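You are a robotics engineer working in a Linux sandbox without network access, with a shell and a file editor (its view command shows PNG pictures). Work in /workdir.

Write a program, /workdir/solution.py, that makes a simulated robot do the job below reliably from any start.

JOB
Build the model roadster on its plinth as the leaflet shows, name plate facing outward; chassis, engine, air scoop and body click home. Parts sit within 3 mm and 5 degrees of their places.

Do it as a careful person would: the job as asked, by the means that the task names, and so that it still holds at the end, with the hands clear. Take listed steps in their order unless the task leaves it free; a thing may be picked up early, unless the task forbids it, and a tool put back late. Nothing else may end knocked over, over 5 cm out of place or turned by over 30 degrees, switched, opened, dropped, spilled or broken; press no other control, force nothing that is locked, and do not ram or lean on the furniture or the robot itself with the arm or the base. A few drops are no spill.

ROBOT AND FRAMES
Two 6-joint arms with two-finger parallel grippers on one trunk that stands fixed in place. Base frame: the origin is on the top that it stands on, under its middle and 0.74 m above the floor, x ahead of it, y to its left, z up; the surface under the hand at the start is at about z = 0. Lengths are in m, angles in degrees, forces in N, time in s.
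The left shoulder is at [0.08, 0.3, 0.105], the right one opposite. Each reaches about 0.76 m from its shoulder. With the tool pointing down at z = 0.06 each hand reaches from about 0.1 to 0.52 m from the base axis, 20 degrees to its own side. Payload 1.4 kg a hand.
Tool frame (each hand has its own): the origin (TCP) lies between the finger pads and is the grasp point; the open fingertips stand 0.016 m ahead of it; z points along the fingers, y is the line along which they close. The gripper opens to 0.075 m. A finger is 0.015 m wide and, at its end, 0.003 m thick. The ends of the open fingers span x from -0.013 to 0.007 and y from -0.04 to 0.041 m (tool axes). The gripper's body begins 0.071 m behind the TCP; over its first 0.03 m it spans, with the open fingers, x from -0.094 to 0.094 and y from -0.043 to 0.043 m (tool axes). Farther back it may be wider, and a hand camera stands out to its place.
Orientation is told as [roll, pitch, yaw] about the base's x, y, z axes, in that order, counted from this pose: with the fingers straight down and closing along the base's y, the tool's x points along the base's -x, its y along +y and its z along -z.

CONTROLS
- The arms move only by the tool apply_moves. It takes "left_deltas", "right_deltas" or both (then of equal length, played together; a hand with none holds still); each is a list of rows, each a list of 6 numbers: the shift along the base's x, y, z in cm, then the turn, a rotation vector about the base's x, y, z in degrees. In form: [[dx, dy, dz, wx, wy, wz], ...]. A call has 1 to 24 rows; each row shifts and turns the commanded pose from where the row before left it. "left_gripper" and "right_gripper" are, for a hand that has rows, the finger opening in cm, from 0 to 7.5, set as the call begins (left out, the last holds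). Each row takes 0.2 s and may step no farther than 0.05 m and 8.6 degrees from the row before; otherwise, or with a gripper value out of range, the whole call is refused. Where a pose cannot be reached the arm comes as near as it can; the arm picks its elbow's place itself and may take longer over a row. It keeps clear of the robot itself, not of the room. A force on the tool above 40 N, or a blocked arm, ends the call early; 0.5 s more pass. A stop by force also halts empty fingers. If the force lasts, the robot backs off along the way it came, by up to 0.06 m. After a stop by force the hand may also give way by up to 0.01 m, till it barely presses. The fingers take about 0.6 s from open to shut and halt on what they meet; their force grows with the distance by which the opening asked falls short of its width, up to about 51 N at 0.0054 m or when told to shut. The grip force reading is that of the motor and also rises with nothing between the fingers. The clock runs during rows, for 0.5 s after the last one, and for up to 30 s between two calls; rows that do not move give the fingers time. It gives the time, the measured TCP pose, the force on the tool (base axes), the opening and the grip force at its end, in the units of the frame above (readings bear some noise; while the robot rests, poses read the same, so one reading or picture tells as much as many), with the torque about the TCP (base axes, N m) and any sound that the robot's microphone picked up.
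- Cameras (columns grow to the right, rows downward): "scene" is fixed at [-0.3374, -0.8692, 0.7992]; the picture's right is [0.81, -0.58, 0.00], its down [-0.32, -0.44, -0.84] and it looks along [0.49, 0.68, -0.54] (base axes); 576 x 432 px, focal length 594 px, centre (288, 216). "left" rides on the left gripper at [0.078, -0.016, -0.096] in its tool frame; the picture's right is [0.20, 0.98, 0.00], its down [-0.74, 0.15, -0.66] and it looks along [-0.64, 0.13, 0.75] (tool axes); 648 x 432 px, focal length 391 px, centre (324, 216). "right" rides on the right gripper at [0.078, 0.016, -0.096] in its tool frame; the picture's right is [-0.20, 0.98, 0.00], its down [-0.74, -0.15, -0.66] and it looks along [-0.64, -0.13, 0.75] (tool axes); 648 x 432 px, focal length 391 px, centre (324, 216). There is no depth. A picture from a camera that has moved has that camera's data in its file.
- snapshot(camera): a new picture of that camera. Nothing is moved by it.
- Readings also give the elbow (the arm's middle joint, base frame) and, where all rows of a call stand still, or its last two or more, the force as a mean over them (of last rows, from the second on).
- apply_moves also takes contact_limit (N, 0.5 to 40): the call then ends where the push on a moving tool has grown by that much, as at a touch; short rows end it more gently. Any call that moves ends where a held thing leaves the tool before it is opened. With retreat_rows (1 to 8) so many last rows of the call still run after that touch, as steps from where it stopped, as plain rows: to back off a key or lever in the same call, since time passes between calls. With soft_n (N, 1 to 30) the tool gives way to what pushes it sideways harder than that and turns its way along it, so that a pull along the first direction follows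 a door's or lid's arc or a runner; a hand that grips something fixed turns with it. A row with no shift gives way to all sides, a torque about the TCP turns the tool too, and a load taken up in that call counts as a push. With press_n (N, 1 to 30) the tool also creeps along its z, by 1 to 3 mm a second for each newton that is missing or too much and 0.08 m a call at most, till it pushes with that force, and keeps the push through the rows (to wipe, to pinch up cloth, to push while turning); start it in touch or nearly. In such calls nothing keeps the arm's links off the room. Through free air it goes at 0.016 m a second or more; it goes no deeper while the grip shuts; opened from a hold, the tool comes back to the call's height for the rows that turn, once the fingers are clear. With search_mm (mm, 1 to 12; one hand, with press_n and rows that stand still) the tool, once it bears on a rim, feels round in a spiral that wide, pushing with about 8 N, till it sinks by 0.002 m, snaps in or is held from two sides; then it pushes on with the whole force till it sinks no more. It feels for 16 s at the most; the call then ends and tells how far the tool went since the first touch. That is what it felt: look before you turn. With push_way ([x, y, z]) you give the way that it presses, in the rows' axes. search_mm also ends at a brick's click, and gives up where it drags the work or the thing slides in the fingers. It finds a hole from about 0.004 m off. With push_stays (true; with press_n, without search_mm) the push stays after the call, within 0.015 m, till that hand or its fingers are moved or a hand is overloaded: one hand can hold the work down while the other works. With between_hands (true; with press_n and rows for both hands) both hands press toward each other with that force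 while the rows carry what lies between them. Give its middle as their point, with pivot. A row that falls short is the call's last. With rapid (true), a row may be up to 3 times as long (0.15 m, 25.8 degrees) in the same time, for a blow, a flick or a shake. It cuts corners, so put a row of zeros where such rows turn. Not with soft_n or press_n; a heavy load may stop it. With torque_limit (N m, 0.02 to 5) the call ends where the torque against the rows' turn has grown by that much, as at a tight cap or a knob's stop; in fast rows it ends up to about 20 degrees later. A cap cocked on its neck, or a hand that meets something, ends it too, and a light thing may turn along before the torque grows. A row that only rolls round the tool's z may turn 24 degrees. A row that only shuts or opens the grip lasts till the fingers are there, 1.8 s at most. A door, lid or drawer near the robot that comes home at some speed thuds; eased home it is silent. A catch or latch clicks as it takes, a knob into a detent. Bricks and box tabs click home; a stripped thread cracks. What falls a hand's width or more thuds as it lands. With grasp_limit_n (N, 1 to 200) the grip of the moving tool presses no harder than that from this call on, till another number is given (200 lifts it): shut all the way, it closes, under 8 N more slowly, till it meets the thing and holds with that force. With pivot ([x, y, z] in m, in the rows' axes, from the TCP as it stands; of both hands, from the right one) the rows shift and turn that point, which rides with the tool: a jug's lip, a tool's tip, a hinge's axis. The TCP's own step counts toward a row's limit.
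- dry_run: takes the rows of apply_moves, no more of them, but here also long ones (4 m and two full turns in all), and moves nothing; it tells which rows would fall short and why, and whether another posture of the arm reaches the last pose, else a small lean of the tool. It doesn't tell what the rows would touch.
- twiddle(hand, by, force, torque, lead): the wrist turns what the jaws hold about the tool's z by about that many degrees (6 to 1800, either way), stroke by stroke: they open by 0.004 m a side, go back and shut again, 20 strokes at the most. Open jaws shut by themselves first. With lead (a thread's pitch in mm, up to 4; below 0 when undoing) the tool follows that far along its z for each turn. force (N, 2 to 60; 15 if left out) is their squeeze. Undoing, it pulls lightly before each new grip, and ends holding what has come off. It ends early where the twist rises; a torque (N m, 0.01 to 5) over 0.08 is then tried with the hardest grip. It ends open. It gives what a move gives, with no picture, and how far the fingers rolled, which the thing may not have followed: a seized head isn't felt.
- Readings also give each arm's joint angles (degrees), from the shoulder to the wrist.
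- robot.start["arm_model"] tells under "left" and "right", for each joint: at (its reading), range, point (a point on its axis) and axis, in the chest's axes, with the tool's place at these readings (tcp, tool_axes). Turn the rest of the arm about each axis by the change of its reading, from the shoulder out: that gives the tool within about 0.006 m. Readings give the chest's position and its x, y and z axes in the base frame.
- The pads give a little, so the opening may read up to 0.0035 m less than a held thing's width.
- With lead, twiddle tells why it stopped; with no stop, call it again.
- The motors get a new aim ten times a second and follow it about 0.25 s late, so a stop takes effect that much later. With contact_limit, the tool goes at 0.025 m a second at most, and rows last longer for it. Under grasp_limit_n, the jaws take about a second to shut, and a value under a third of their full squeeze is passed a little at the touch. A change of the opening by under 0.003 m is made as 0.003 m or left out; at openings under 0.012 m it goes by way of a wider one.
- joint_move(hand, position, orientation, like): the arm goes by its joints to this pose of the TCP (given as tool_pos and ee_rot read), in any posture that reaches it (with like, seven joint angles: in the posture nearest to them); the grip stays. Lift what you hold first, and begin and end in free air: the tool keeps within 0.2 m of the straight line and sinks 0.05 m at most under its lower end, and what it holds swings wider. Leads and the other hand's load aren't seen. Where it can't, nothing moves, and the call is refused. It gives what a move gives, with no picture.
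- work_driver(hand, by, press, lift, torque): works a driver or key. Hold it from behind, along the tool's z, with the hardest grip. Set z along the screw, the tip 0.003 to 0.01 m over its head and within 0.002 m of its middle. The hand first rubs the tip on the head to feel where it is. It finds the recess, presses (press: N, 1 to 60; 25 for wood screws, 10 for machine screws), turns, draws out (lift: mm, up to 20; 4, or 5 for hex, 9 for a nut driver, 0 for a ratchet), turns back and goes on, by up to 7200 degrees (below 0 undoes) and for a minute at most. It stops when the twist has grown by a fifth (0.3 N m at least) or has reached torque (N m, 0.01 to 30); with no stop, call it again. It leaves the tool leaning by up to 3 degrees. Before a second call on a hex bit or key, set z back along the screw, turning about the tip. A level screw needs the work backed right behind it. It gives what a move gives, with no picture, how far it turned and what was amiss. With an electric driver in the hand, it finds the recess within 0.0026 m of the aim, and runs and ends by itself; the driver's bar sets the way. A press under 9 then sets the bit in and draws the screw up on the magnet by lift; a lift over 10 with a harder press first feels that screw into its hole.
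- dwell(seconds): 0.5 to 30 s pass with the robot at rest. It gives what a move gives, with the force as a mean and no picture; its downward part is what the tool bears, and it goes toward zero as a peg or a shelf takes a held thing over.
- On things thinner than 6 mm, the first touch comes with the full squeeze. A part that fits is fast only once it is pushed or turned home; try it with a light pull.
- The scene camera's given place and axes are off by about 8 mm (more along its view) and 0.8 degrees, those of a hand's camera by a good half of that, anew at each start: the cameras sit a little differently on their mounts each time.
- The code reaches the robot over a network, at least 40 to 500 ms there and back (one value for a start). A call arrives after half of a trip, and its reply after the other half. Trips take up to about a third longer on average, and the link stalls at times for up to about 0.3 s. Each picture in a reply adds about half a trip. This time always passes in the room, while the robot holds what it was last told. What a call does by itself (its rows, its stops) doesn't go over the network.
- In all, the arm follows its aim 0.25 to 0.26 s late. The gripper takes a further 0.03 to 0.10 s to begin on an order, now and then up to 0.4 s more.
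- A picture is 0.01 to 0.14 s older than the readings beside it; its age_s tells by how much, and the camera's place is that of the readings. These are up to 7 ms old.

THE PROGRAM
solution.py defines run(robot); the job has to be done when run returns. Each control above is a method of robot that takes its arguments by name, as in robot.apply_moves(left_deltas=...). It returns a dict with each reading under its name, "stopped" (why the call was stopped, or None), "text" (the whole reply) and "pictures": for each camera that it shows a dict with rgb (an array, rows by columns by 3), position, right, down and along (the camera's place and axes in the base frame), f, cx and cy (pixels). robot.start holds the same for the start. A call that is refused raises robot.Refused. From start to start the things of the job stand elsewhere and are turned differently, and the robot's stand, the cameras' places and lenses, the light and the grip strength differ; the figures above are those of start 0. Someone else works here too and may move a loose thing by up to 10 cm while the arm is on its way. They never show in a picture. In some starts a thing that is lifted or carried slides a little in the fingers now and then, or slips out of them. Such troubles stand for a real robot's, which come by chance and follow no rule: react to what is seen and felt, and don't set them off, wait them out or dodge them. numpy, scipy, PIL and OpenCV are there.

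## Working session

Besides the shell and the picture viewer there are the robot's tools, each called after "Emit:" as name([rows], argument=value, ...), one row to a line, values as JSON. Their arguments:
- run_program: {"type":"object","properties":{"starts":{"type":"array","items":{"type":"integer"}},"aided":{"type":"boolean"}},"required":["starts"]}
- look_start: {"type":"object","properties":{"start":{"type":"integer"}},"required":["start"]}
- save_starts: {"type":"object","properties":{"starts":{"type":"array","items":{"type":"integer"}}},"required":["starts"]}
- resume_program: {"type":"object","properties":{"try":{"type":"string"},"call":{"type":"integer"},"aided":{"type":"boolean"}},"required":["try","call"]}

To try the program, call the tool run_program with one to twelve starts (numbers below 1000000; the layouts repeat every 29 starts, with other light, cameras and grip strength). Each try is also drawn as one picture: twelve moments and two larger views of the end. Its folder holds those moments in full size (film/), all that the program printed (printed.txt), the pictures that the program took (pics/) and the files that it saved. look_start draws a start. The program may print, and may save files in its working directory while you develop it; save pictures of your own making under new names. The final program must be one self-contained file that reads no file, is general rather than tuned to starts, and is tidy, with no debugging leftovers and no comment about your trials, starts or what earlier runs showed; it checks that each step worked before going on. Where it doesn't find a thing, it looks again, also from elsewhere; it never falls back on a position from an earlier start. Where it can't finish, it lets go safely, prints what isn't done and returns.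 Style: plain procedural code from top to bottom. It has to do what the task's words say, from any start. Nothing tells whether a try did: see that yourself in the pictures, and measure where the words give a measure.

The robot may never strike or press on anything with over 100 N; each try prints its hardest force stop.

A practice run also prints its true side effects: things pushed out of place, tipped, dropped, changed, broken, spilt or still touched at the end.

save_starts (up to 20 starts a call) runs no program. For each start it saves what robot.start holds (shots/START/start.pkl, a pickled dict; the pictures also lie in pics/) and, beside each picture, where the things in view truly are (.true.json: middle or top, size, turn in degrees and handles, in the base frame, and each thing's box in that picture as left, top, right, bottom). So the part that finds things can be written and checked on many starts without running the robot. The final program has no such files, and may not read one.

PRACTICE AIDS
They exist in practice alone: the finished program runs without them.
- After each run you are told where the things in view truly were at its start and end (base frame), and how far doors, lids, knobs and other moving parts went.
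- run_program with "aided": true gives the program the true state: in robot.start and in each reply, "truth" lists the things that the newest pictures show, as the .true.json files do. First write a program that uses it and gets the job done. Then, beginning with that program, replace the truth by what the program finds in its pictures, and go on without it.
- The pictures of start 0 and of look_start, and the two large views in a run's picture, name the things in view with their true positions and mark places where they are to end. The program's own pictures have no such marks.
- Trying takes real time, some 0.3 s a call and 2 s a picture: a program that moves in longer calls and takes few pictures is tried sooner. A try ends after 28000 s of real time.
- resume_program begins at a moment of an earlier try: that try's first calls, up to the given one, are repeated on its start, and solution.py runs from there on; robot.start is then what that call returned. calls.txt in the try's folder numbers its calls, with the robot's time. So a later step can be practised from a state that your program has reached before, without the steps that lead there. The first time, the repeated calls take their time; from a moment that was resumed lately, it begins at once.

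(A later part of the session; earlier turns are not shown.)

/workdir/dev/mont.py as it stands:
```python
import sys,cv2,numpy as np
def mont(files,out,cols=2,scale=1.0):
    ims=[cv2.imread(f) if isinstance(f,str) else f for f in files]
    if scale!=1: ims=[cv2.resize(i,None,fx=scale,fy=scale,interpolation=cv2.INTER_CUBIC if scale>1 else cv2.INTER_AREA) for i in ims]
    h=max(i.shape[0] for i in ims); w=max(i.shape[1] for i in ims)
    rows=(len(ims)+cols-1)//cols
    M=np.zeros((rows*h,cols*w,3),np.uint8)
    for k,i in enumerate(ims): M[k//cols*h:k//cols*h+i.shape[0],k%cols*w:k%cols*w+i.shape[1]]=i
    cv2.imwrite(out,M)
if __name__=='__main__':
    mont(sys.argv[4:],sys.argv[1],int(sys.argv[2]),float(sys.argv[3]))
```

```bash
cd /workdir && awk '/inspect air scoop/{f=1} /DONE air/{print; exit} f' runs/032_start170/log.txt | cut -c1-220 | head -90
```

```text
[256 103s] inspect air scoop #46 [497. 145.   7.] yaw -72 up [-0.0, -1.0, 0.0] [(1.23, 0), (0.78, 15), (0.61, 178), (0.44, 90)] 2.5
[256 133s] PLAN air scoop left ('lay-by', (array([226.,  56.,   7.]), 'yaw', -175, 'up', [0.0, -1.0, 0.0])) width 22 tilt 15 15
[258 133s]   refit air scoop #47 0.7 [-0.4  0.7 -0.1 -0.3  0.3  0.6]
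[262 133s]   gripped 21.1 of 22.2 [-0.1 -0.3  1.2  0.2 -0.1  0.2]
[265 134s]   load #48 0.76 [ 0.   0.  -0.1 -0.1 -0.1 -0. ]
[268 135s]   load #49 0.58 [ 0.1 -0.  -0.1 -0.1 -0.4 -0.1]
[282 139s] inspect air scoop #50 [226.  57.   6.] yaw -175 up [-0.0, -1.0, -0.0] [(1.09, 0), (0.55, 179), (0.53, 179), (0.5, 179)] 2.5
[282 153s] PLAN air scoop right ('lay-by', (array([ 218., -149.,    7.]), 'yaw', 33, 'up', [0.0, -1.0, 0.0])) width 22 tilt 0 0
[284 154s]   refit air scoop #51 0.6 [ 0.3  0.7 -0.1 -0.5 -0.1  0.4]
[290 154s]   gripped 21.1 of 22.2 [ 0.3 -0.2  0.9  0.2 -0.2  0.1]
[293 154s]   load #52 0.8 [ 0.1  0.  -0.  -0.1  1.6  0.1]
[296 155s]   load #53 0.75 [-0.   0.   0.  -0.1  1.5  0.1]
[312 160s] inspect air scoop #54 [ 219. -150.    4.] yaw 35 up [0.06, -0.97, -0.23] [(1.16, 0), (0.5, 179), (0.45, 179), (0.4, 179)] 2.3
[312 162s] PLAN air scoop none
[350 193s] survey [('chass', 374, 240), ('coach', 370, -281), ('plint', 342, -31), ('leafl', 604, -109), ('body', 277, -302), ('name ', 447, -334), ('spare', 373, -347), ('seat', 323, -402), ('seat', 377, -171), ('winds'
[358 202s] inspect air scoop #55 [425. -67.  14.] yaw -18 up [-0.5, -0.56, -0.66] [(0.37, 0), (0.23, 179), (0.2, 90), (0.15, 90)] 1.4
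[364 211s] inspect air scoop #56 [425. -67.  14.] yaw -17 up [-0.5, -0.56, -0.66] [(0.31, 0), (0.21, 90), (0.16, 90), (0.15, 179)] 2.6
[364 248s] PLAN air scoop none
[401 275s] survey [('chass', 374, 240), ('coach', 370, -282), ('plint', 341, -31), ('leafl', 604, -109), ('body', 277, -302), ('name ', 447, -335), ('spare', 373, -347), ('seat', 377, -171), ('seat', 323, -403), ('winds'
[409 283s] inspect air scoop #57 [422. -77.  21.] yaw 14 up [-0.01, -0.04, -1.0] [(0.17, 0), (0.16, 4), (0.13, 18), (0.11, 94)] 2.4
[447 319s] survey [('chass', 374, 240), ('coach', 370, -281), ('plint', 342, -31), ('leafl', 604, -109), ('body', 277, -302), ('name ', 446, -334), ('spare', 373, -346), ('seat', 323, -402), ('seat', 377, -171), ('winds'
[455 328s] inspect air scoop #58 [424. -74.  22.] yaw 13 up [0.01, 0.02, 1.0] [(0.17, 0), (0.09, 179), (0.08, 92), (0.04, 90)] 2.2
[492 364s] survey [('chass', 374, 240), ('coach', 370, -282), ('plint', 342, -31), ('leafl', 604, -109), ('body', 277, -302), ('name ', 447, -334), ('spare', 373, -347), ('seat', 377, -171), ('seat', 323, -402), ('winds'
[499 374s] inspect air scoop #59 [ 460. -342.   35.] yaw 177 up [-0.04, -0.06, -1.0] [(-0.11, 0), (-0.12, 2), (-0.12, 27), (-0.13, 178)] 2.3
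[537 407s] survey [('chass', 374, 240), ('coach', 370, -282), ('plint', 342, -31), ('leafl', 604, -109), ('body', 277, -302), ('name ', 447, -333), ('spare', 373, -347), ('seat', 377, -171), ('seat', 323, -403), ('winds'
[547 414s] inspect air scoop #60 [ 255. -253.   13.] yaw -106 up [-0.54, -0.37, 0.76] [(-0.05, 0), (-0.05, 121), (-0.09, 126), (-0.11, 124)] 2.0
[585 451s] survey [('chass', 374, 240), ('coach', 370, -281), ('plint', 342, -31), ('leafl', 604, -109), ('body', 277, -302), ('name ', 447, -334), ('spare', 373, -346), ('seat', 377, -171), ('seat', 323, -402), ('winds'
[597 459s] inspect air scoop #61 [ 217. -148.    6.] yaw 33 up [0.0, -1.0, -0.0] [(1.0, 0), (0.69, 11), (0.39, 35), (0.35, 179)] 2.6
[597 461s] PLAN air scoop right final width 22 tilt 30 60
[602 462s]   refit air scoop #62 0.64 [ 0.4  0.3  0.   0.1  0.1 -0.5]
[608 462s]   gripped 21.1 of 22.2 [ 0.1 -0.2  1.3  0.1 -0.  -0. ]
[611 463s]   load #63 0.73 [ 0.7 -0.1 -0.  -0.   0.4  0. ]
[614 464s]   load #64 0.73 [-0.5 -0.1  0.  -0.1 -0.5  0.2]
[614 465s]   refit plinth #65 0.7 [-0.1 -0.  -0.4 -0.2  0.2  0.2]
[616 465s]   load #66 0.78 [ 0.1 -0.1  0.   0.1  0.  -0.1]
[616 466s]   refit plinth #67 0.71 [ 0.1 -0.1 -0.2  0.  -0.1  0.3]
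[617 466s]   hover [-0.3 -0.2  7.2 -0.1 -0.   0.2]
[619 466s]   down 3 0 [-1.1 -0.3  2.1 -0.1  0.5 -0.2] 21.1
[620 466s]   down 6 0 [-0.8 -0.7  0.6 -0.2  0.2 -0.2] 21.1
[621 466s]   down 1 0 [-0.7 -0.4  1.6  0.1 -0.2  0. ] 21.1
[622 466s]   load #68 0.81 [ 0.9  0.1  0.  -0.   0.   0.2]
[622 467s]   refit plinth #69 0.71 [-0.3 -0.8  0.1 -0.   0.1  0. ]
[624 468s]   refit plinth #70 0.61 [-0.3  1.1 -0.4  0.6 -0.2 -0.5]
[624 469s]   load2 #71 0.71 [-0.3 -0.1  0.6  0.1  1.4  0.3]
[625 469s]   down 6 0 [-0.7 -0.3 -0.7 -1.3 -0.3 -0.1] 21.1
[626 469s]   down 1 0 [-0.1  0.5  1.3  0.1 -0.6  0.3] 21.1
[638 475s] inspect air scoop #72 [388. -12.  69.] yaw -165 up [-0.02, 0.04, -1.0] [(1.69, 0), (1.31, 179), (1.22, 179), (1.1, 179)] 1.6
[638 477s] PLAN air scoop right final width 14 tilt 14 14
[641 478s]   refit air scoop #73 0.66 [ 2.1  1.3  0.1 -0.3 -0.  -1.1]
[645 478s]   gripped 13.1 of 13.8 [ 0.1 -0.5  0.2  0.3  0.2 -0.4]
[648 479s]   load #74 0.66 [-0.3  0.  -0.   0.  -0.4  0.1]
[651 479s]   load #75 0.72 [-0.1  0.   0.   0.  -0.4  0. ]
[651 480s]   refit plinth #76 0.66 [ 0.7  1.2  0.7  0.2 -0.  -0.3]
[654 480s]   load #77 0.67 [-0.2 -0.   0.   0.1 -0.7 -0. ]
[654 481s]   refit plinth #78 0.66 [ 0.3 -0.3 -0.3 -0.1  0.1 -0. ]
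[655 481s]   hover [ 0.1 -0.6  7.1  0.1  0.  -0. ]
[657 481s]   down 3 0 [-0.4  0.1  2.8  0.2 -0.1  0. ] 13.1
[658 481s]   down 7 0 [-0.6 -0.1  1.8  0.1  0.1 -0.1] 13.1
[659 481s]   down 12 0 [-1.3  0.4  1.2 -0.   0.  -0. ] 13.1
[660 481s]   down 17 0 [-1.7  0.1 -0.1 -0.   0.  -0. ] 13.1
[661 481s]   down 22 0 [-2.  -0.3 -1.4 -0.3 -0.1 -0.1] 13.1
[662 481s]   down 22 400 [-3.1  0.5 -1.9  0.   0.1  0.1] 13.1
[663 481s]   down 27 0 [-3.9 -0.5 -4.2 -0.3  0.4  0.1] 13.1
[664 481s]   down 32 400 [-4.7 -1.1 -8.9 -0.5  0.7  0.1] 13.1
[665 481s]   down 1 0 [-1.1  0.9  2.   0.7 -1.2  0. ] 13.1
[668 481s]   load #79 0.7 [ 0.6 -0.2 -0.1  0.  -1.5 -0.2]
[668 482s]   refit plinth #80 0.66 [ 0.3 -0.5 -0.2  0.  -0.  -0. ]
[670 483s]   refit plinth #81 0.7 [-3.5  0.7 -1.4  0.3  0.2 -0.3]
[670 484s]   load2 #82 0.76 [ 1.8  0.  -3.  -0.2  2.5  0. ]
[673 484s]   hover [-0.4 -0.1  7.4  0.1  0.   0. ]
[675 484s]   down 3 0 [-0.4 -0.1  1.2 -0.2  0.3 -0.2] 13.1
[676 484s]   down 7 0 [-0.6 -0.3  0.2 -0.   0.2 -0.2] 13.1
[677 484s]   down 12 0 [-0.8 -0.3 -0.9 -0.1  0.3 -0.2] 13.1
[678 484s]    !! ['heard: snap'] None
[678 484s]   down 17 0 [-0.9 -0.5 -2.9 -0.   0.2 -0.2] 13.1
[679 484s]   down 9.350000000000001 0 [-0.6 -0.2 -1.3  0.3 -0.1 -0.2] 13.1
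[680 484s]   down 3.4000000000000004 0 [-0.2  0.1  0.   0.3 -0.2 -0.2] 13.1
[681 484s]   down 1 0 [-0.2  0.1 -0.   0.   0.1 -0.2] 13.1
[686 484s] DONE air scoop
```

```bash
cd /workdir && cat src/80_look.py
```

```text
# ---------------------------------------------------------------- looking

SURVEY = ((40, 5, 15, -20, -50, 95), (10, -5, 35, -30, -55, 75), (-10, -10, 20, -15, 0, 80), (-35, 25, -20, -10, -10, 75),
          (-60, 0, 10, -25, 0, 100), (-60, -15, 15, -10, 5, 40), (-20, -15, 40, -20, 40, -85), (25, 5, 5, -15, -5, -110))
BY_SIZE = ("chassis", "body", "rear axle", "front axle", "engine", "radiator", "name plate", "spare wheel", "seat",
           "windscreen", "air scoop")
POSTURES = np.array([spin(2, yaw * DEG) @ spin(1, a * DEG) @ spin(0, b * DEG) @ DOWNWARD
                     for yaw in range(0, 360, 15) for a in (-45, -30, -15, 0, 15, 30) for b in (-40, -20, 0, 20, 40)])


def sweep(arm, spread):
    """Pictures of the table from the survey's postures, off by up to so many degrees. They also tell about the camera."""
    pictures = []
    for degrees in SURVEY:
        drive(arm, [mirrored(arm, degrees + CHANCE.uniform(-spread, spread, 6))] * 2)
        pictures.append(snap(arm))
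    drive(arm, [mirrored(arm, PARK)] * 2)
    find_mount(arm, pictures)
    find_grey(arm, pictures)
    return pictures


def first_survey(robot):
    """Look over the whole table with both hands, and learn the arms' errors and where everything lies; None if that fails."""
    arms = [new_arm(robot, hand) for hand in SIDES]
    for arm in arms:
        drive(arm, [mirrored(arm, (0, 0, 10, -15, 0, 0)), mirrored(arm, PARK)], 0.075)
    for spread in (0, 3, 3):
        pictures = [picture for arm in arms for picture in sweep(arm, spread)]
        floors = find_floors(arms, pictures, 1) or find_floors(arms, pictures, -1)
        if floors:
            world = {"arms": arms, "things": floors + [find_leaflet(pictures, floors)], "plinth": floors[2], "in_vain": []}
            spot_parts(world, pictures)
            return world
    return None


def spot_parts(world, pictures):
    """Forget the loose parts and find them anew, the large ones first. For the part wanted next any guess is taken."""
    world["things"] = [thing for thing in world["things"] if thing["built"] or thing["kind"] not in GRIPS]
    left = [step[0] for step in steps_left(world)]
    for kind in sorted(left, key=BY_SIZE.index):
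        wanted = kind == left[0] and all(thing["built"] or thing["kind"] != kind for thing in world["things"])
        worth, T = spot_part(kind, pictures, world["things"], world["in_vain"] if wanted else [])
        if worth > (-0.5 if wanted else 0.15):
            world["things"].append(new_thing(kind, T))
    note("survey", world)


def survey_again(world):
    """Look over the whole table once more, from slightly other places, for whatever has been moved."""
    pictures = []
    for arm, other in zip(world["arms"], world["arms"][::-1]):
        park(world, other)
        for degrees in SURVEY:
            if travel(world, arm, mirrored(arm, degrees + CHANCE.uniform(-4, 4, 6)), 0.075):
                pictures.append(snap(arm))
    if not pictures:
        return
    views, flat = [backdrop(picture, []) for picture in pictures], relief([])
    for floor in world["things"][:len(FLOORS)]:
        things = car_of(world) if floor is world["plinth"] else [floor]
        group, slab = [(thing["model"], inv(floor["pose"]) @ thing["pose"]) for thing in things], slab_of(floor["kind"])
        poses = [pose(spin(2, heading(floor["pose"]) + a * DEG), p) for p in likely_places(slab, views, flat, 4)
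                 for a in (-20, 0, 20) if np.linalg.norm(p - floor["pose"][:3, 3]) < 0.16]
        poses = climb(slab, np.array(poses + [floor["pose"]]), views, flat, np.geomspace(0.02, 0.001, 12), 2, 0, 500)
        fits = [fit(group, T, pictures, (), belief((8, 8, 0.3), (0.1, 0.1, 3)), None, (6, 3, 1.5), 150)
                for T in (floor["pose"], poses[0])]
        T = fits[int(fits[1][1] > fits[0][1] + 0.05)][0]
        for thing, (_, L) in zip(things, group):
            thing["pose"] = T @ L
    spot_parts(world, pictures)


def middle_of(thing):
    return carry(thing["pose"], thing["model"]["middle"])


def look_at(world, thing, earlier=()):
    """A picture of a thing from near by, from another side than the earlier ones; None if there is no such place.

    A thing in one hand is looked at by the other, from low down and across the fingers.
    """
    point, distance = middle_of(thing), 0.165 + 0.9 * thing["model"]["radius"]
    holder = next((arm for arm in world["arms"] if arm["load"] is thing), None)
    others = nearby(bodies(world["things"], [thing]) + (hand_of(holder) if holder else []), point, 0.1)
    probes = carry(thing["pose"], thing["model"]["spot"][:16]) + (0 if holder else 0.004 * UP)
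    options = []
    for arm in [other_arm(world, holder)] if holder else world["arms"]:
        ray = arm["mount"][:3, :3] @ unit([0, -0.22, 1])
        to_eye = -POSTURES @ ray
        bearing = ((np.arcsin(to_eye[:, 2]) - (28 if holder else 48) * DEG) / (20 * DEG)) ** 2
        for picture in earlier:
            bearing += 4 * np.exp((to_eye @ unit(picture["pose"][:3, 3] - point) - 1) / 0.3)
        if holder:
            across = np.abs(to_eye @ tool_now(holder)[:3, 1])
            bearing += np.where(across > 0.3, 6 * (1 - across), np.inf)
        for reach in distance + np.array([0.05, 0.1, 0.15] if holder else [0, 0.07]):
            angles = angles_for(arm, pose(POSTURES, point - POSTURES @ (arm["mount"][:3, 3] + ray * reach)))
            swing = np.abs(np.nan_to_num(angles) - arm["angles"]).max(1)
            costs = bearing + posture_costs(arm, angles) / 3 + 20 * (reach - distance) + 0.3 * swing
            options += [(costs[k], arm, angles[k], point + to_eye[k] * reach) for k in np.flatnonzero(np.isfinite(costs))]
    tries = 0
    for _, arm, angles, eye in sorted(options, key=lambda option: option[0])[:400]:
        hidden = np.any([hidden_by(model, T, probes, eye) for model, T in others] + [np.zeros(len(probes))], 0)
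        if hidden.mean() > (0.7 if holder else 0.4) or tool_at(arm, angles)[2, 3] < 0.065:
            continue
        if room(world, arm, angles[None], 0.075, bodies(world["things"]), holder is not None)[0] < 0.015:
            continue
        if (holder or park(world, other_arm(world, arm))) and travel(world, arm, angles, 0.075, 0):
            return snap(arm)
        tries += 1
        if tries == 4:
            break
    return None


def examine(thing, pictures, others):
    """The poses in which a part may lie, going by pictures from near by, as (merit, whole views, pose), best first."""
    model, point = thing["model"], middle_of(thing)
    views, scene = [backdrop(picture, others) for picture in pictures], scenery(others, point, model["radius"])
    found = judged(model, [thing["pose"]], views, scene, 1)
    for _ in range(3):
        found += guesses(thing["kind"], point, views, others, scene, 4, True)
        found.sort(key=lambda guess: -guess[0])
        found += propped(model, [thing["pose"], found[0][2]], views, scene)
        worth, _, T = max(found, key=lambda guess: guess[0])
        if worth > 1:
            break
        point = carry(T, model["middle"])
    for _ in range(2):
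        for view in views:
            seen = fit([(model, np.eye(4))], T, [view], scene["others"], belief(1, 0.05), None, (3, 1.5), 200)[0]
            view["pose"] = shifted(view["pose"], T[:3, 3] - seen[:3, 3])
        T = judged(model, [T], views, scene, 1)[0][2]
    rivals = [guess[2] for guess in sorted(found, key=lambda guess: -guess[0])]
    found = judged(model, [T, *mistakable(model, T), *rivals], views, scene, 12)
    note("inspect", thing, views, found, pictures)
    return found


def inspect(world, thing):
    """Look at a loose part from several sides until it is clear how it lies. Tells whether it is there."""
    pictures = []
    for count in (3, 5):
        while len(pictures) < count and (picture := look_at(world, thing, pictures)):
            pictures.append(picture)
        found = examine(thing, pictures, [other for other in world["things"] if other is not thing]) if pictures else []
        if not found or found[0][0] < 0.3:
            return False
        worth, _, thing["pose"] = found[0]
        rivals = [guess[0] for guess in found if gap_between(thing["model"], guess[2], thing["pose"])[1] > 30 * DEG]
        if worth > 0.75 and max(rivals, default=0) < worth - 0.08:
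            break
    return True


def car_of(world):
    return [world["plinth"]] + [thing for thing in world["things"] if thing["built"]]


def site_of(world, step):
    """The things that a step's part goes on."""
    return car_of(world) if step[1] == "plinth" else [world["things"][FLOORS.index(step[1])]]


def laid_on(world, things, picture, weights):
    """Lay things that belong together on a picture. Gives the pose of the first, and the share of their edges that was found."""
    T = things[0]["pose"]
    group = [(thing["model"], inv(T) @ thing["pose"]) for thing in things]
    others = bodies([thing for thing in world["things"] if "board" not in thing["kind"]], things)
    others = nearby(others + hand_of(other_arm(world, picture["arm"])), T[:3, 3], things[0]["model"]["radius"] + 0.05)
    begins = [shifted(T, (x * MM, y * MM, 0)) for x, y in ((0, 0), (3, 0), (-3, 0), (0, 3), (0, -3))]
    fits = [fit(group, begin, [picture], others, weights, T, (4, 2, 1), 150) for begin in begins]
    fitted = max(fits, key=lambda option: option[1] - 0.005 * apart(option[0], T)[0] / MM)[0]
    fitted, found, _ = fit(group, fitted, [picture], others, weights, T, (1.5, 1), 400)
    note("refit", things, picture, fitted, found, others)
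    return fitted, found


def refit(world, things, picture, weights, least):
    """Move things that belong together to where a picture shows them. Tells whether the least share of their edges was found."""
    T, found = laid_on(world, things, picture, weights)
    move = T @ inv(things[0]["pose"])
    for thing in things if found > least else ():
        thing["pose"] = move @ thing["pose"]
    return found > least


def refit_site(world, step, picture):
    return refit(world, site_of(world, step), picture, belief((3, 3, 1), (0.5, 0.5, 1.5)), 0.45)


def side_view(world, thing, site):
    """A picture by the other hand of the part that one holds over a site, its place told by that site; or None."""
    picture = look_at(world, thing)
    T, found = laid_on(world, site, picture, belief(4, 1.5)) if picture else (None, 0)
    return dict(picture, pose=site[0]["pose"] @ inv(T) @ picture["pose"]) if found > 0.45 else None
```

```bash
cd /workdir && cat src/60_find.py
```

```text
# ---------------------------------------------------------------- finding things

CHANCE = np.random.default_rng(1)
FIELD = np.mgrid[0.06:0.62:0.004, -0.54:0.54:0.004].transpose(1, 2, 0)


def new_thing(kind, T):
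    return {"kind": kind, "model": KIT[kind], "pose": T, "built": None}


def bodies(things, but=()):
    return [(thing["model"], thing["pose"]) for thing in things if not any(thing is other for other in but)]


def relief(things, all_of_them=False):
    """Height map, a mm to the cell, of what a loose part may lie on, or of all things."""
    heights = np.zeros((700, 1200), np.float32)
    solids = [carry(thing["pose"], corners) for thing in things if all_of_them or thing["built"] or thing["kind"] in FLOORS
              for corners in thing["model"]["solids"][: 1 if "board" in thing["kind"] and not all_of_them else None]]
    for corners in sorted(solids, key=lambda c: c[:, 2].max()):
        cells = np.rint(corners[:, 1::-1] / MM + (600, 0)).astype(np.int32)
        cv2.fillConvexPoly(heights, cv2.convexHull(cells), corners[:, 2].max())
    return heights


def height_at(heights, points):
    cells = (points[..., :2] / MM + (0.5, 600.5)).astype(int)
    return heights[cells[..., 0].clip(0, 699), cells[..., 1].clip(0, 1199)]


def lowered(model, poses, heights):
    """The poses let down until they touch, and how far their weight is above the highest ground beneath."""
    feet = carry_each(poses, model["feet"])
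    ground = height_at(heights, feet)
    poses = shifted(poses, (ground - feet[..., 2]).max(-1)[..., None] * UP)
    return poses, carry_each(poses, model["weight"])[..., 2] - ground.max(-1)


def likely_places(model, views, heights, count):
    """Places on the table where the views agree on the model's main paint."""
    paint = np.bincount(model["paint"][model["paint"] != ANY]).argmax()
    size = np.ptp(model["corners"], axis=0)
    points = np.float32(np.dstack([FIELD, height_at(heights, FIELD) + min(size[2] / 2, 0.012)]))
    gains, telling = zip(*[evidence(view, points, paint) for view in views])
    heat = (np.sum(np.maximum(gains, -0.2), 0) / (np.sum(telling, 0) + 1)).clip(0).astype(np.float32)
    blur = np.median(size) / 0.012
    heat = cv2.GaussianBlur(heat, (0, 0), blur) - 0.7 * cv2.GaussianBlur(heat, (0, 0), 2 * model["radius"] / 0.006)
    peaks = np.argwhere((heat == cv2.dilate(heat, np.ones((9, 9)))) & (heat > max(0.3 * heat.max(), 0.005)))
    return [np.float64(points[i, j]) for i, j in sorted(peaks, key=lambda at: -heat[at[0], at[1]])[:count]]


def best_views(views, model, point, count):
    """The views that show most of what lies at this point, and largest."""
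    cloud = point + np.vstack([np.zeros(3), np.eye(3), -np.eye(3)]) * model["radius"] * (0.7, 0.7, 0.2)
    worth = [view["telling"].take(pixel_of(view, cloud)).mean() ** 2 / np.linalg.norm(view["pose"][:3, 3] - point)
             for view in views]
    return [views[k] for k in np.argsort(worth)[::-1][:count] if worth[k] > 0.3]


def climb(model, poses, views, heights, steps, keep, tilt=1.0, count=120, by_edges=False):
    """Shift and turn poses at random towards better scores, resting on the heights if any. Returns those kept, best first."""
    sitting = lowered(model, poses, relief([]))[1]
    scale = np.r_[1, 1, 0.6, np.array([0.6 * tilt, 0.6 * tilt, 0.8]) / model["radius"]]
    for step in steps:
        moves = CHANCE.normal(size=(len(poses), 9, 6)) * step * scale
        moves[:, 0], moves[:, :3 if heights is None else 6, 3:5] = 0, 0
        R = Rotation.from_rotvec(moves[..., 3:].reshape(-1, 3)).as_matrix().reshape(-1, 9, 3, 3) @ poses[:, None, :3, :3]
        tried = pose(R, carry_each(poses, model["middle"])[:, None] + moves[..., :3] - R @ model["middle"])
        tried, raised = (tried, sitting[:, None]) if heights is None else lowered(model, tried, heights)
        total, shown = (score.reshape(-1, 9) for score in colour_scores(model, tried.reshape(-1, 4, 4), views, count))
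        scores = total - 0.15 * shown * ((raised - sitting[:, None]) / MM).clip(0)
        if by_edges and step < 6 * MM:
            scores += 1.5 * edge_scores(model, tried.reshape(-1, 4, 4), views, 5 if step > 2 * MM else 2.5).reshape(-1, 9)
        order = np.argsort(-scores.max(1))[: max(keep, int(0.7 * len(poses)))]
        poses, sitting = tried[order, scores.argmax(1)[order]], sitting[order]
    return poses


def like(model, T, near):
    """The pose that looks the same as T and is turned least from near."""
    options = T @ model["alike"]
    T = options[np.einsum("kij,ij->k", options[:, :3, :3], near[:3, :3]).argmax()]
    if model["round"] is not None:
        about = turn_of(T[:3, :3].T @ near[:3, :3])[model["round"]]
        T = T @ pose(spin(model["round"], about))
    return T


def gap_between(model, A, B):
    """Distance between the middles and angle between two poses of a model, its likenesses aside."""
    return apart(like(model, A, B) @ pose(p=model["middle"]), B @ pose(p=model["middle"]))


def lettering(view, T):
    """From -1 to 1, whether the view shows the dark line of letters where the name plate at this pose has it."""
    points = carry(T, np.array([[(x, -2, z) for x in np.arange(-21, 21, 0.5)] for z in (17, 12.3, 21.7)]) * MM)
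    facing, seen = unit(T[:3, 3] - view["pose"][:3, 3]) @ T[:3, 1], in_view(view, points).all(0)
    if facing < 0.25 or seen.mean() < 0.4:
        return 0.0
    line, below, above = LOGS[view["rgb"][..., 0].take(pixel_of(view, points[:, seen]))].mean(1)
    return facing * np.clip((min(below, above) - line - 0.025) / 0.025, -1, 1)


def red_dots(view, T):
    """From -1 to 1, whether the view shows the two red dots where the air scoop at this pose has them."""
    patch = [(0, 0, 0), (0, 1, 0), (0, -1, 0), (0, 0, 1), (0, 0, -1)]
    points = carry(T, (np.array([(11.2, y, z) for z in (10.5, 4.2) for y in both(3.1)])[:, None] + patch) * MM)
    facing = unit(view["pose"][:3, 3] - T[:3, 3]) @ T[:3, 0]
    if facing < 0.2 or not in_view(view, points).all():
        return 0.0
    redness = hues(view["rgb"].reshape(-1, 3)[pixel_of(view, points)])[..., 0].mean(1)
    return 2 * facing * np.clip((redness[:2].min() - redness[2:].max() - 0.04) / 0.2, -1, 1)


def merit(model, T, views, others):
    """How well the model at this pose shows in the views, by colours and edges, and in how many whole views."""
    total = shown = 0.0
    things = [(model, T)] + others
    telltale = np.bincount(model["paint"])[model["paint"]]
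    telltale = np.sqrt(telltale.max() / telltale)
    for view in views:
        points, normals = carry(T, model["spot"][:500]), model["normal"][:500] @ T[:3, :3].T
        facing = (unit(view["pose"][:3, 3] - points) * normals).sum(1).clip(0) * 4 / len(points)
        index = np.flatnonzero(facing)
        index = index[unhidden(view, points[index], things)]
        gain, telling = evidence(view, points[index], paints_facing(model["paint"][index], normals[index]))
        total += gain @ (facing[index] * telltale[index])
        shown += (0.5 + 0.5 * telling) @ facing[index]
        total += lettering(view, T) if model is KIT["name plate"] else red_dots(view, T) if model is KIT["air scoop"] else 0
        index = outline(view, model, T, things, 5000)
        if len(index) > 5:
            found = match_edges(view, carry(T, model["edge"][index]), model["way"][index] @ T[:3, :3].T, 1.2)[1]
            total += (found - 0.35) @ model["length"][index] / (3 * np.ptp(model["corners"], axis=0).sum()) * 2
    return total / (shown + 0.5), shown


def nearby(things, point, reach):
    return [(model, T) for model, T in things if np.linalg.norm(carry(T, model["middle"]) - point) < model["radius"] + reach]


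def spreads_for(model):
    return (3, 1.5, 1) if model["radius"] < 0.04 else (6, 3, 1.5, 1)


def scenery(things, point, reach):
    """What a part near this point may lie on, and what may hide it."""
    return {"heights": relief(things), "clutter": relief(things, True),
            "others": nearby(bodies([thing for thing in things if "board" not in thing["kind"]]), point, reach + 0.03)}


def laid_flat(model, T, scene):
    """The pose squared to the ground, if it is nearly so and the ground is level there; else None."""
    T = like(model, T, pose(spin(2, heading(T @ pose(spin(2, 90 * DEG))) - 90 * DEG))) if model["round"] == 1 else T
    axis = np.abs(T[2, :3]).argmax()
    R = turn(np.cross(T[:3, axis] * np.sign(T[2, axis]), UP)) @ T[:3, :3]
    flat = lowered(model, pose(R, carry(T, model["middle"]) - R @ model["middle"]), scene["heights"])[0]
    feet = carry(flat, model["feet"])[:, None] + spin(2, np.arange(4) * 90 * DEG)[:, 0] * 0.002
    level = np.ptp(height_at(scene["clutter"], feet)) < 0.5 * MM
    return flat if level and apart(flat, T)[1] < 9 * DEG and abs(flat[2, 3] - T[2, 3]) < 0.005 else None


def inside(things, point):
    """Whether a point lies within any of these things."""
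    depths = [(depth_in(model, carry(inv(T), [point]))[0], model["hole"]) for model, T in things]
    return any(depth[~hole].min() < -MM and depth[hole].min(initial=1) > 0 for depth, hole in depths)


def judged(model, poses, views, scene, count, weights=None):
    """The first few distinct poses laid on the views, as (merit, whole views, pose), best first. Square ones are likelier."""
    found, begun = [], []
    for T in poses:
        if len(found) < count and all(d > 3 * MM or a > 15 * DEG for d, a in (gap_between(model, T, B) for B in begun)):
            begun.append(T)
            flat = laid_flat(model, T, scene)
            resting = belief((3, 3, 0.7), (2.5, 2.5, 8) if flat is None else (0.2, 0.2, 8))
            T = fit([(model, np.eye(4))], T if flat is None else flat, views, scene["others"],
                    resting if weights is None else weights, None, spreads_for(model), 200)[0]
            worth, shown = merit(model, T, views, scene["others"])
            likely = 0.03 * (T[2, 2] > 0.9) - 0.08 * (model["round"] != 1 and np.abs(T[2, :3]).max() < np.cos(6 * DEG))
            found.append((worth + likely - inside(scene["others"], carry(T, model["middle"])), shown, T))
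    return sorted(found, key=lambda guess: -guess[0])


def place_for(things, step):
    """Where a step's part belongs, going by where its floor lies."""
    *place, degrees = step[2]
    return things[FLOORS.index(step[1])]["pose"] @ pose(spin(2, degrees * DEG), np.multiply(place, MM))


def poses_of(kind, steps, things):
    """Where these steps have parts of this kind."""
    return [place_for(things, step) for step in steps if step[0] == kind]


def guesses(kind, point, views, things, scene, count, by_edges):
    """Poses of a part that may lie at this point, as (merit, whole views, pose), best first."""
    model = KIT[kind]
    rests = model["rests"][np.r_[0, 0, :len(model["rests"])]]
    turns = (spin(2, np.arange(16) * 22.5 * DEG + CHANCE.uniform())[:, None] @ rests).reshape(-1, 3, 3)
    anchors = (model["spot"][CHANCE.integers(len(model["spot"]), size=len(turns))] + model["middle"]) / 2
    begins = pose(turns, point - (turns @ anchors[..., None])[..., 0])
    racks, places = ([T for T in poses_of(kind, steps, things) if np.linalg.norm(T[:3, 3] - point) < 0.04]
                     for steps in (RACKS, STEPS))
    found = [(worth + 0.1, shown, T) for worth, shown, T in judged(model, racks, views, scene, 2, belief((3, 3, 0.7), 1))]
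    found += judged(model, places, views, scene, 2, belief(2, 4))
    ring = point + spin(2, np.arange(16) * 22.5 * DEG)[:, 0] * model["radius"] * np.resize((0.2, 0.6), (16, 1))
    cluttered = (height_at(scene["clutter"], ring) - height_at(scene["heights"], ring)).max() > 0.004
    for heights in [scene["heights"]] + [scene["clutter"]] * int(cluttered):
        poses = climb(model, begins, views, heights, np.geomspace(0.3 * model["radius"], 0.6 * MM, 9), 24, by_edges=by_edges)
        found += judged(model, poses, views, scene, count)
    return sorted(found, key=lambda guess: -guess[0])


def propped(model, poses, views, scene):
    """Poses near these in which a part may lean on something, as (merit, whole views, pose), best first."""
    poses = climb(model, np.repeat(poses, 12, 0), views, None, np.geomspace(0.005, 0.6 * MM, 12), 6, 2.0, by_edges=True)
    return judged(model, poses, views, scene, 2, belief(2, 5))


def mistakable(model, T):
    """Poses in which the model's main piece fills about the same space as at T."""
    turns, low, high = Rotation.create_group("O").as_matrix(), model["solids"][0].min(0), model["solids"][0].max(0)
    turns = turns[np.abs(np.abs(turns) @ model["half"] - model["half"]).max(1) < 0.2 * model["half"].min() + 0.5 * MM]
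    return T @ pose(turns, (low + high) / 2 - turns @ (low + high) / 2)


def spot_part(kind, pictures, things, in_vain):
    """The best guess at where a part lies, from pictures of the whole table, with its merit.

    A place counts the less, the more often it was looked at in vain.
    """
    model, heights = KIT[kind], relief(things)
    views = [backdrop(picture, things) for picture in pictures]
    found = [(-9.0, None)]
    racks = [T[:3, 3] for T in poses_of(kind, RACKS, things)[:1]]
    for point in likely_places(model, views, heights, 3 + len(in_vain)) + racks:
        chosen, scene = best_views(views, model, point, 4), scenery(things, point, model["radius"])
        if chosen:
            options = guesses(kind, point, chosen, things, scene, 3, model["paints"][0] == CHROME)
            options += judged(model, mistakable(model, options[0][2]), chosen, scene, 8 * (kind == "air scoop"))
            found += [(worth - 0.3 * sum(np.linalg.norm(carry(T, model["middle"]) - place) < 0.025 for place in in_vain), T)
                      for worth, _, T in options]
    return max(found, key=lambda guess: guess[0])


def slab_of(kind):
    """The flat block that a board or the plinth chiefly is."""
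    model = build([(KIT[kind]["solids"][0] / MM, list(PAINTS)[KIT[kind]["paints"][0]], "sharp")], 3)
    top = model["normal"][:, 2] > 0.5
    model.update({key: model[key][top] for key in ("spot", "normal", "paint")}, feet=model["corners"], weight=model["middle"])
    return model


def find_floors(arms, pictures, chassis_side):
    """Find the boards and the plinth, and from them the arms' errors. Gives none unless all three show clearly."""
    flat = relief([])
    for arm in arms:
        arm["errors"] = USUAL_ERRORS
    place_cameras(pictures)
    views, floors = [backdrop(picture, []) for picture in pictures], []
    for kind, side, turns in zip(FLOORS, (chassis_side, -chassis_side, 0), ([-90], [-90], range(0, 180, 15))):
        slab = slab_of(kind)
        poses = [pose(spin(2, a * DEG), p) for p in likely_places(slab, views, flat, 4) if p[1] * side >= 0 for a in turns]
        if not poses:
            return []
        T = climb(slab, np.array(poses), views, flat, np.geomspace(0.03, 0.003, 10), 3, 0, 300)[0]
        floors.append(dict(new_thing(kind, T), model=slab))
    for spreads, rough in (((6, 3, 1.5), True), ((6, 3, 1.5, 1), False), ((2, 1, 1), False)):
        calibrate(arms, sight_floors(floors, pictures, views if rough else None, spreads))
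        place_cameras(pictures)
    shares = [face_floor(floor, pictures, count) for floor, count in zip(floors, (2, 4, 2))]
    calibrate(arms, sight_floors(floors, pictures, None, (1.5, 1)))
    place_cameras(pictures)
    note("floors", np.round(shares, 2).tolist())
    return floors if min(shares) > 0.42 else []


def sight_floors(floors, pictures, views, spreads):
    """Sightings of the floors in the pictures, by their edges; with views, first roughly by their colours."""
    sightings, flat = [], relief([])
    for k, picture in enumerate(pictures):
        for floor in floors:
            model, T = floor["model"], floor["pose"]
            if in_view(picture, carry(T, model["spot"][:200])).mean() < 0.12:
                continue
            if views:
                T = climb(model, np.array([T] * 3), [views[k]], flat, np.geomspace(0.012, 0.001, 14), 2, 0, 800)[0]
            T, found, firmness = fit([(model, np.eye(4))], T, [picture], (), belief(8, 2), None, spreads, 400)
            if found > 0.45:
                sightings.append(sighting(picture, floor, T, firmness))
    return sightings


def face_floor(floor, pictures, count):
    """Tell from its fittings which way round a board or the plinth lies. Gives the share of them that was found."""
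    model, middle = KIT[floor["kind"]], floor["model"]["middle"]

    def fittings_found(T):
        found = []
        for picture in pictures:
            index = outline(picture, model, T, [(model, T)])
            index = index[model["piece"][index] > 0]
            if len(index):
                found += list(match_edges(picture, carry(T, model["edge"][index]), model["way"][index] @ T[:3, :3].T, 1.5)[1])
        return np.mean(found or 0)

    turns = spin(2, np.arange(count) * 2 * np.pi / count)
    floor.update(model=model, pose=max(floor["pose"] @ pose(turns, middle - turns @ middle), key=fittings_found))
    return fittings_found(floor["pose"])


def find_leaflet(pictures, floors):
    """Stand the leaflet where it covers the most pixels of paper and the fewest of table."""
    eyes, rays, gains = [], [], []
    for view in (backdrop(picture, floors) for picture in pictures):
        pixels = np.argwhere(view["telling"][::14, ::14])[:, ::-1] * 14
        rays.append(sight(view, pixels))
        eyes.append(np.broadcast_to(view["pose"][:3, 3], rays[-1].shape))
        gains.append(evidence(view, eyes[-1] + rays[-1], list(PAINTS).index("paper"))[0])
    eyes, rays, gains = map(np.concatenate, (eyes, rays, gains))
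    options = []
    for yaw in np.radians([-12, -6, 0, 6, 12]):
        axes = spin(2, yaw) @ spin(1, LEAN)
        eye, ray = eyes @ axes, rays @ axes
        for x in np.arange(0.3, 0.62, 0.006):
            foot = np.array([x, 0, 0]) @ spin(1, LEAN)
            hits = eye - foot + ray * (foot[0] - eye[:, [0]]) / np.maximum(ray[:, [0]], 1e-3)
            sums, ends = np.histogram(hits[:, 1], 200, (-0.5, 0.5), weights=gains * (hits[:, 2] > 0))
            covered = np.convolve(sums, np.ones(84), "valid")
            options.append((covered.max(), x, ends[covered.argmax() + 42], yaw))
    _, x, y, yaw = max(options)
    T = pose(spin(2, yaw)) @ pose(p=(x, y, 0))
    T = fit([(KIT["leaflet"], np.eye(4))], T, pictures, (), belief((6, 6, 0.2), (0.1, 0.1, 3)), None, (6, 3, 1.5), 300)[0]
    return new_thing("leaflet", T)
```

```bash
cd /workdir/dev && cat lib.py show.py p9.py | head -120; python show.py 032_start170 1500 330 54 61; ls
```

```text
import sys,pickle,glob,os
sys.path.insert(0,'/workdir/dev')
for f in sorted(glob.glob('/workdir/src/*.py')): exec(compile(open(f).read(),f,'exec'))
from mont import mont
rx=lambda a:spin(0,a);ry=lambda a:spin(1,a);rz=lambda a:spin(2,a)
np.set_printoptions(precision=3,suppress=True,linewidth=200)
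def rundir(run): return sorted(glob.glob(f'/workdir/runs/{run}*'))[0]
def load(run,k): return pickle.load(open(rundir(run)+f'/snap{k:03d}.pkl','rb'))
def nsnap(run): return len(glob.glob(rundir(run)+'/snap*.pkl'))
def mkpic(d,cam=None):
    cam=cam or d['cam'];p=d['pictures'][cam]
    R=Rotation.from_matrix(np.c_[p['right'],p['down'],p['along']]).as_matrix()
    rgb=p['rgb'];tone=cv2.GaussianBlur((np.sqrt(rgb/255.)*255*256).astype(np.uint16),(0,0),0.6)
    free=np.zeros(rgb.shape[:2],bool);free[3:-3,3:-3]=True
    if cam!='scene':
        m=np.zeros(rgb.shape[:2],np.uint8)
        polys=[[(195,140),(245,160),(275,432),(0,432),(0,380)],[(410,105),(460,110),(648,290),(648,432),(460,432)],[(0,360),(648,360),(648,432),(0,432)]]
        for q in polys: cv2.fillPoly(m,[np.array(q)],1)
        if cam=='left': m=m[:,::-1]
        free&=m==0
    return dict(pose=pose(R,p['position']),f=p['f'],centre=np.array([p['cx']-.5,p['cy']-.5]),rgb=rgb,tone=tone,free=free,grain=1.0,cam=cam,d=d)
def truth(d,name):
    return [t for t in d['truth'] if t['name']==name]
def overlay(pic,things,scale=2,crop=True,pad=15,rot=True,others=(),text=None):
    im=(255*(pic['rgb'][:,:,::-1]/255.)**.7).astype(np.uint8)
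    P=[project(pic,carry(T,m['edge'][outline(pic,m,T,list(things)+list(others),3000)]))[0] for m,T in things]
    A=np.vstack(P) if P else np.zeros((0,2))
    x0=y0=0
    if crop and len(A):
        x0,y0=np.maximum(A.min(0)-pad,0).astype(int);x1,y1=(A.max(0)+pad).astype(int);im=im[y0:y1,x0:x1]
    if scale>20: scale=scale/max(im.shape[:2])
    im=cv2.resize(im,None,fx=scale,fy=scale,interpolation=cv2.INTER_CUBIC)
    cols=[(0,255,0),(255,0,255),(0,255,255),(255,255,0),(0,0,255),(255,128,0)]
    for k,p in enumerate(P):
        for u,v in ((p-[x0,y0]+.5)*scale-.5): cv2.circle(im,(int(round(u*16)),int(round(v*16))),10 if scale>2.5 else 4,cols[k%6],-1,cv2.LINE_8 if scale<=2.5 else cv2.LINE_AA,4)
    if rot and pic['cam']!='scene': im=cv2.rotate(im,cv2.ROTATE_180)
    if text is not None: cv2.putText(im,str(text),(3,15),0,.5,(0,0,0),3);cv2.putText(im,str(text),(3,15),0,.5,(0,255,255))
    return im
def rectify(pic,T,xr,yr,res=6,grid=10):
    # plane z=0 of T, ranges in mm
    xs=np.arange(xr[0],xr[1],1/res);ys=np.arange(yr[1],yr[0],-1/res)
    X,Y=np.meshgrid(xs,ys);P=carry(T,np.stack([X,Y,0*X],-1)*MM)
    im=sample(np.ascontiguousarray(pic['rgb'][:,:,::-1]),project(pic,P)[0]);im=(255*(im/255.)**.7).astype(np.uint8)
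    for x in range(int(np.ceil(xr[0]/grid))*grid,int(xr[1]),grid):
        u=int((x-xr[0])*res);im[::4,u]=(0,255,255);cv2.putText(im,str(x),(u+1,10),0,.35,(0,255,0))
    for y in range(int(np.ceil(yr[0]/grid))*grid+grid*(yr[0]%grid==0),int(yr[1]),grid):
        v=int((yr[1]-y)*res);im[v,::4]=(0,255,255);cv2.putText(im,str(y),(1,v-1),0,.35,(0,255,0))
    return im

NAMES={'model plinth':'plinth','thin-tyred axle':'front axle','fat-tyred axle':'rear axle','model radiator':'radiator','bucket seat':'seat','spare wheel':'spare wheel','model windscreen':'windscreen','name plate':'name plate','model chassis':'chassis','model engine':'engine','air scoop':'air scoop','roadster body':'body','chassis parts board':'chassis board','coach parts board':'coach board','roadster leaflet':'leaflet'}
def survey_data(d):
    D=pickle.load(open(d+'/data.pkl','rb'));tr={}
    for r in D:
        r['shot']['rgb']=cv2.imdecode(r['shot']['rgb'],1)
        for t in r['truth'] or []:
            if t['name'] in NAMES: tr[(t['name'],tuple(np.round(t['centre'],2)))]=dict(t,kind=NAMES[t['name']])
    arms={r['hand']:dict(hand=r['hand'],side=SIDES[r['hand']],errors=np.zeros(24),read_mount=r['read_mount'],mount=r['read_mount'],white=None) for r in D}
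    return D,arms,list(tr.values())
def truth_pose(t,M):
    R=rz(t['yaw']*DEG);return pose(R,np.array(t['centre'])-R@M['middle'])
SC=np.r_[[MM]*3,[DEG]*3]
def calibrated(d):
    D,arms,tr=survey_data(d);cal,marks=pickle.load(open(d+'/truecal.pkl','rb'))
    for h,(e,m) in cal.items(): arms[h].update(errors=e,mount=m)
    pics=[dict(new_picture(arms[r['hand']],r['shot'],r['opening']),cam=r['hand'],r=r) for r in D]
    MID={'plinth':[0,-.0075,0],'chassis board':[0,0,0],'coach board':[0,0,0]};A=[];B=[]
    for t in tr:
        if t['kind'] in MID: A.append(t['centre'][:2]);B.append(carry(marks[t['kind']],MID[t['kind']])[:2])
    A=np.array(A);B=np.array(B);a=A-A.mean(0);b=B-B.mean(0);yaw=np.arctan2((a[:,0]*b[:,1]-a[:,1]*b[:,0]).sum(),(a*b).sum())
    G=pose(rz(yaw));G[:2,3]=B.mean(0)-G[:2,:2]@A.mean(0)
    return arms,tr,pics,marks,G
RUNS=sorted(glob.glob('/workdir/runs/009*')+glob.glob('/workdir/runs/010*'))
def leaflet_pose(t):
    R=rz((t['yaw']+90)*DEG);return pose(R,np.array([*t['centre'][:2],0])-R@[.0965,0,0])
def sample(image, pixels):
    """Image values at pixels given as rows by columns by 2."""
    pixels = np.asarray(pixels, np.float32)
    return cv2.remap(image, pixels[..., 0], pixels[..., 1], cv2.INTER_LINEAR, borderMode=cv2.BORDER_REPLICATE)


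def note(*a): pass
def restore(run,n):
    d=pickle.load(open(rundir(run)+f'/o/{n:03d}.pkl','rb'));things=[dict(t,model=KIT[t['kind']]) for t in d['things']]
    arms={h:dict(hand=h,side=s,errors=USUAL_ERRORS,opening=.075,load=None,failures=[],bias=np.zeros(6)) for h,s in SIDES.items()}
    for h,e in d.get('errors',{}).items(): arms[h]['errors']=e
    for a in arms.values(): a['angles']=a['aim']=mirrored(a,PARK)
    pics=[]
    for p in d['pics']:
        a=arms[p['hand']];a.update(grey=p['grey'],mount=p['mount']);rgb=cv2.imdecode(p['rgb'],1)
        q=dict(p,arm=a,rgb=rgb,grain=1.0,tone=cv2.GaussianBlur(TONES[rgb],(0,0),0.6),cam=p['hand']);q['free']=beside_gripper(q);pics.append(q)
    return d,dict(arms=list(arms.values()),things=things,plinth=things[2],in_vain=[]),pics
import json
def run_pics(run,n):
    """all hand pictures of a run, with the calibration of dump n"""
    d,w,_=restore(run,n);rd=rundir(run);out=[]
    for k in sorted(glob.glob(rd+'/o/*.pkl')):
        e=pickle.load(open(k,'rb'))
        for p in e['pics']:
            a=w['arms'][p['hand']=='right'];a.update(grey=p['grey'],mount=p['mount'])
        if all('grey' in a for a in w['arms']): break
    for a in w['arms']:
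        j=json.load(open(rd+f"/pics/000_{a['hand']}.json"));s=a['side']
        st=pickle.load(open(f"/workdir/shots/{rd.split('start')[-1]}/start.pkl",'rb'))
        a['read_mount']=inv(read_pose(st,a['hand']))@camera_pose(st['pictures'][a['hand']])
        a.setdefault('mount',a['read_mount']);a.setdefault('grey',w['arms'][0].get('grey'))
    def get(f):
        a=w['arms'][f.endswith('right.png')];j=json.load(open(f[:-3]+'json'));rgb=cv2.imread(f)[:,:,::-1].copy()
        ang=solve(a['side'],camera_pose(j)@inv(a['read_mount']))
        p=dict(arm=a,angles=ang,opening=.075,rgb=rgb,f=j['f'],centre=np.array([j['cx'],j['cy']])-.5,pose=tool_at(a,ang)@a['mount'],tone=cv2.GaussianBlur(TONES[rgb],(0,0),.6),cam=a['hand']);p['free']=beside_gripper(p);return p
    return w,[f for f in sorted(glob.glob(rd+'/pics/*.png')) if 'scene' not in f][2:],get
import sys,glob,cv2,numpy as np
# show.py run cols size n...   overlay pictures of a run
r,cols,size=sys.argv[1],int(sys.argv[2]),int(sys.argv[3]);d=sorted(glob.glob(f'/workdir/runs/{r}'))[0]
ims=[cv2.imread(f'{d}/o/{int(n):03d}.jpg') for n in sys.argv[4:]]
ims=[cv2.resize(i,None,fx=size/i.shape[0],fy=size/i.shape[0],interpolation=cv2.INTER_AREA) for i in ims]
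rows=[[]]
for i in ims:
    if sum(j.shape[1] for j in rows[-1])+i.shape[1]>cols and rows[-1]: rows.append([])
    rows[-1].append(i)
rows=[np.hstack(r) for r in rows];w=max(r.shape[1] for r in rows)
b1.py
b2.py
b3.py
b4.py
base.py
body.pkl
bodyviews.pkl
c1.py
cal1.py
chassisviews.pkl
chassisviews2.pkl
colours.pkl
d1.py
dims.py
e1.py
e2.py
e3.py
e4.py
e5.py
ed.py
engineviews.pkl
f1.py
f2.py
f3.py
f4.py
fatviews.pkl
g1.py
g2.py
g3.py
h1.py
h2.py
h3.py
h5.py
j1.py
k1.py
k2.py
k3.py
kin0.py
lib.py
m2.py
m_board.py
m_body.py
m_chassis.py
m_small.py
mont.py
p1.py
p10.py
p2.py
p3.py
p4.py
p5.py
p6.py
p7.py
p8.py
p9.py
plateviews.pkl
plinthviews.pkl
probe.py
q.py
r1.py
radiatorviews.pkl
s1.py
s2.py
s3.py
s4.py
s5.py
s6.py
s7.py
s8.py
s9.py
scoopviews.pkl
screenviews.pkl
seatviews.pkl
shapefit.py
show.py
solution_keep.py
spareviews.pkl
src_017
src_022
src_025
src_026
src_027
src_029
src_032
survey_pick.py
t1.py
t2.py
t3.py
tab.py
tail.py
thinviews.pkl
v1.py
w1.py
x_dry.py
x_fric.py
x_play.py
x_search.py
x_search2.py
x_survey.py
z1.py
```

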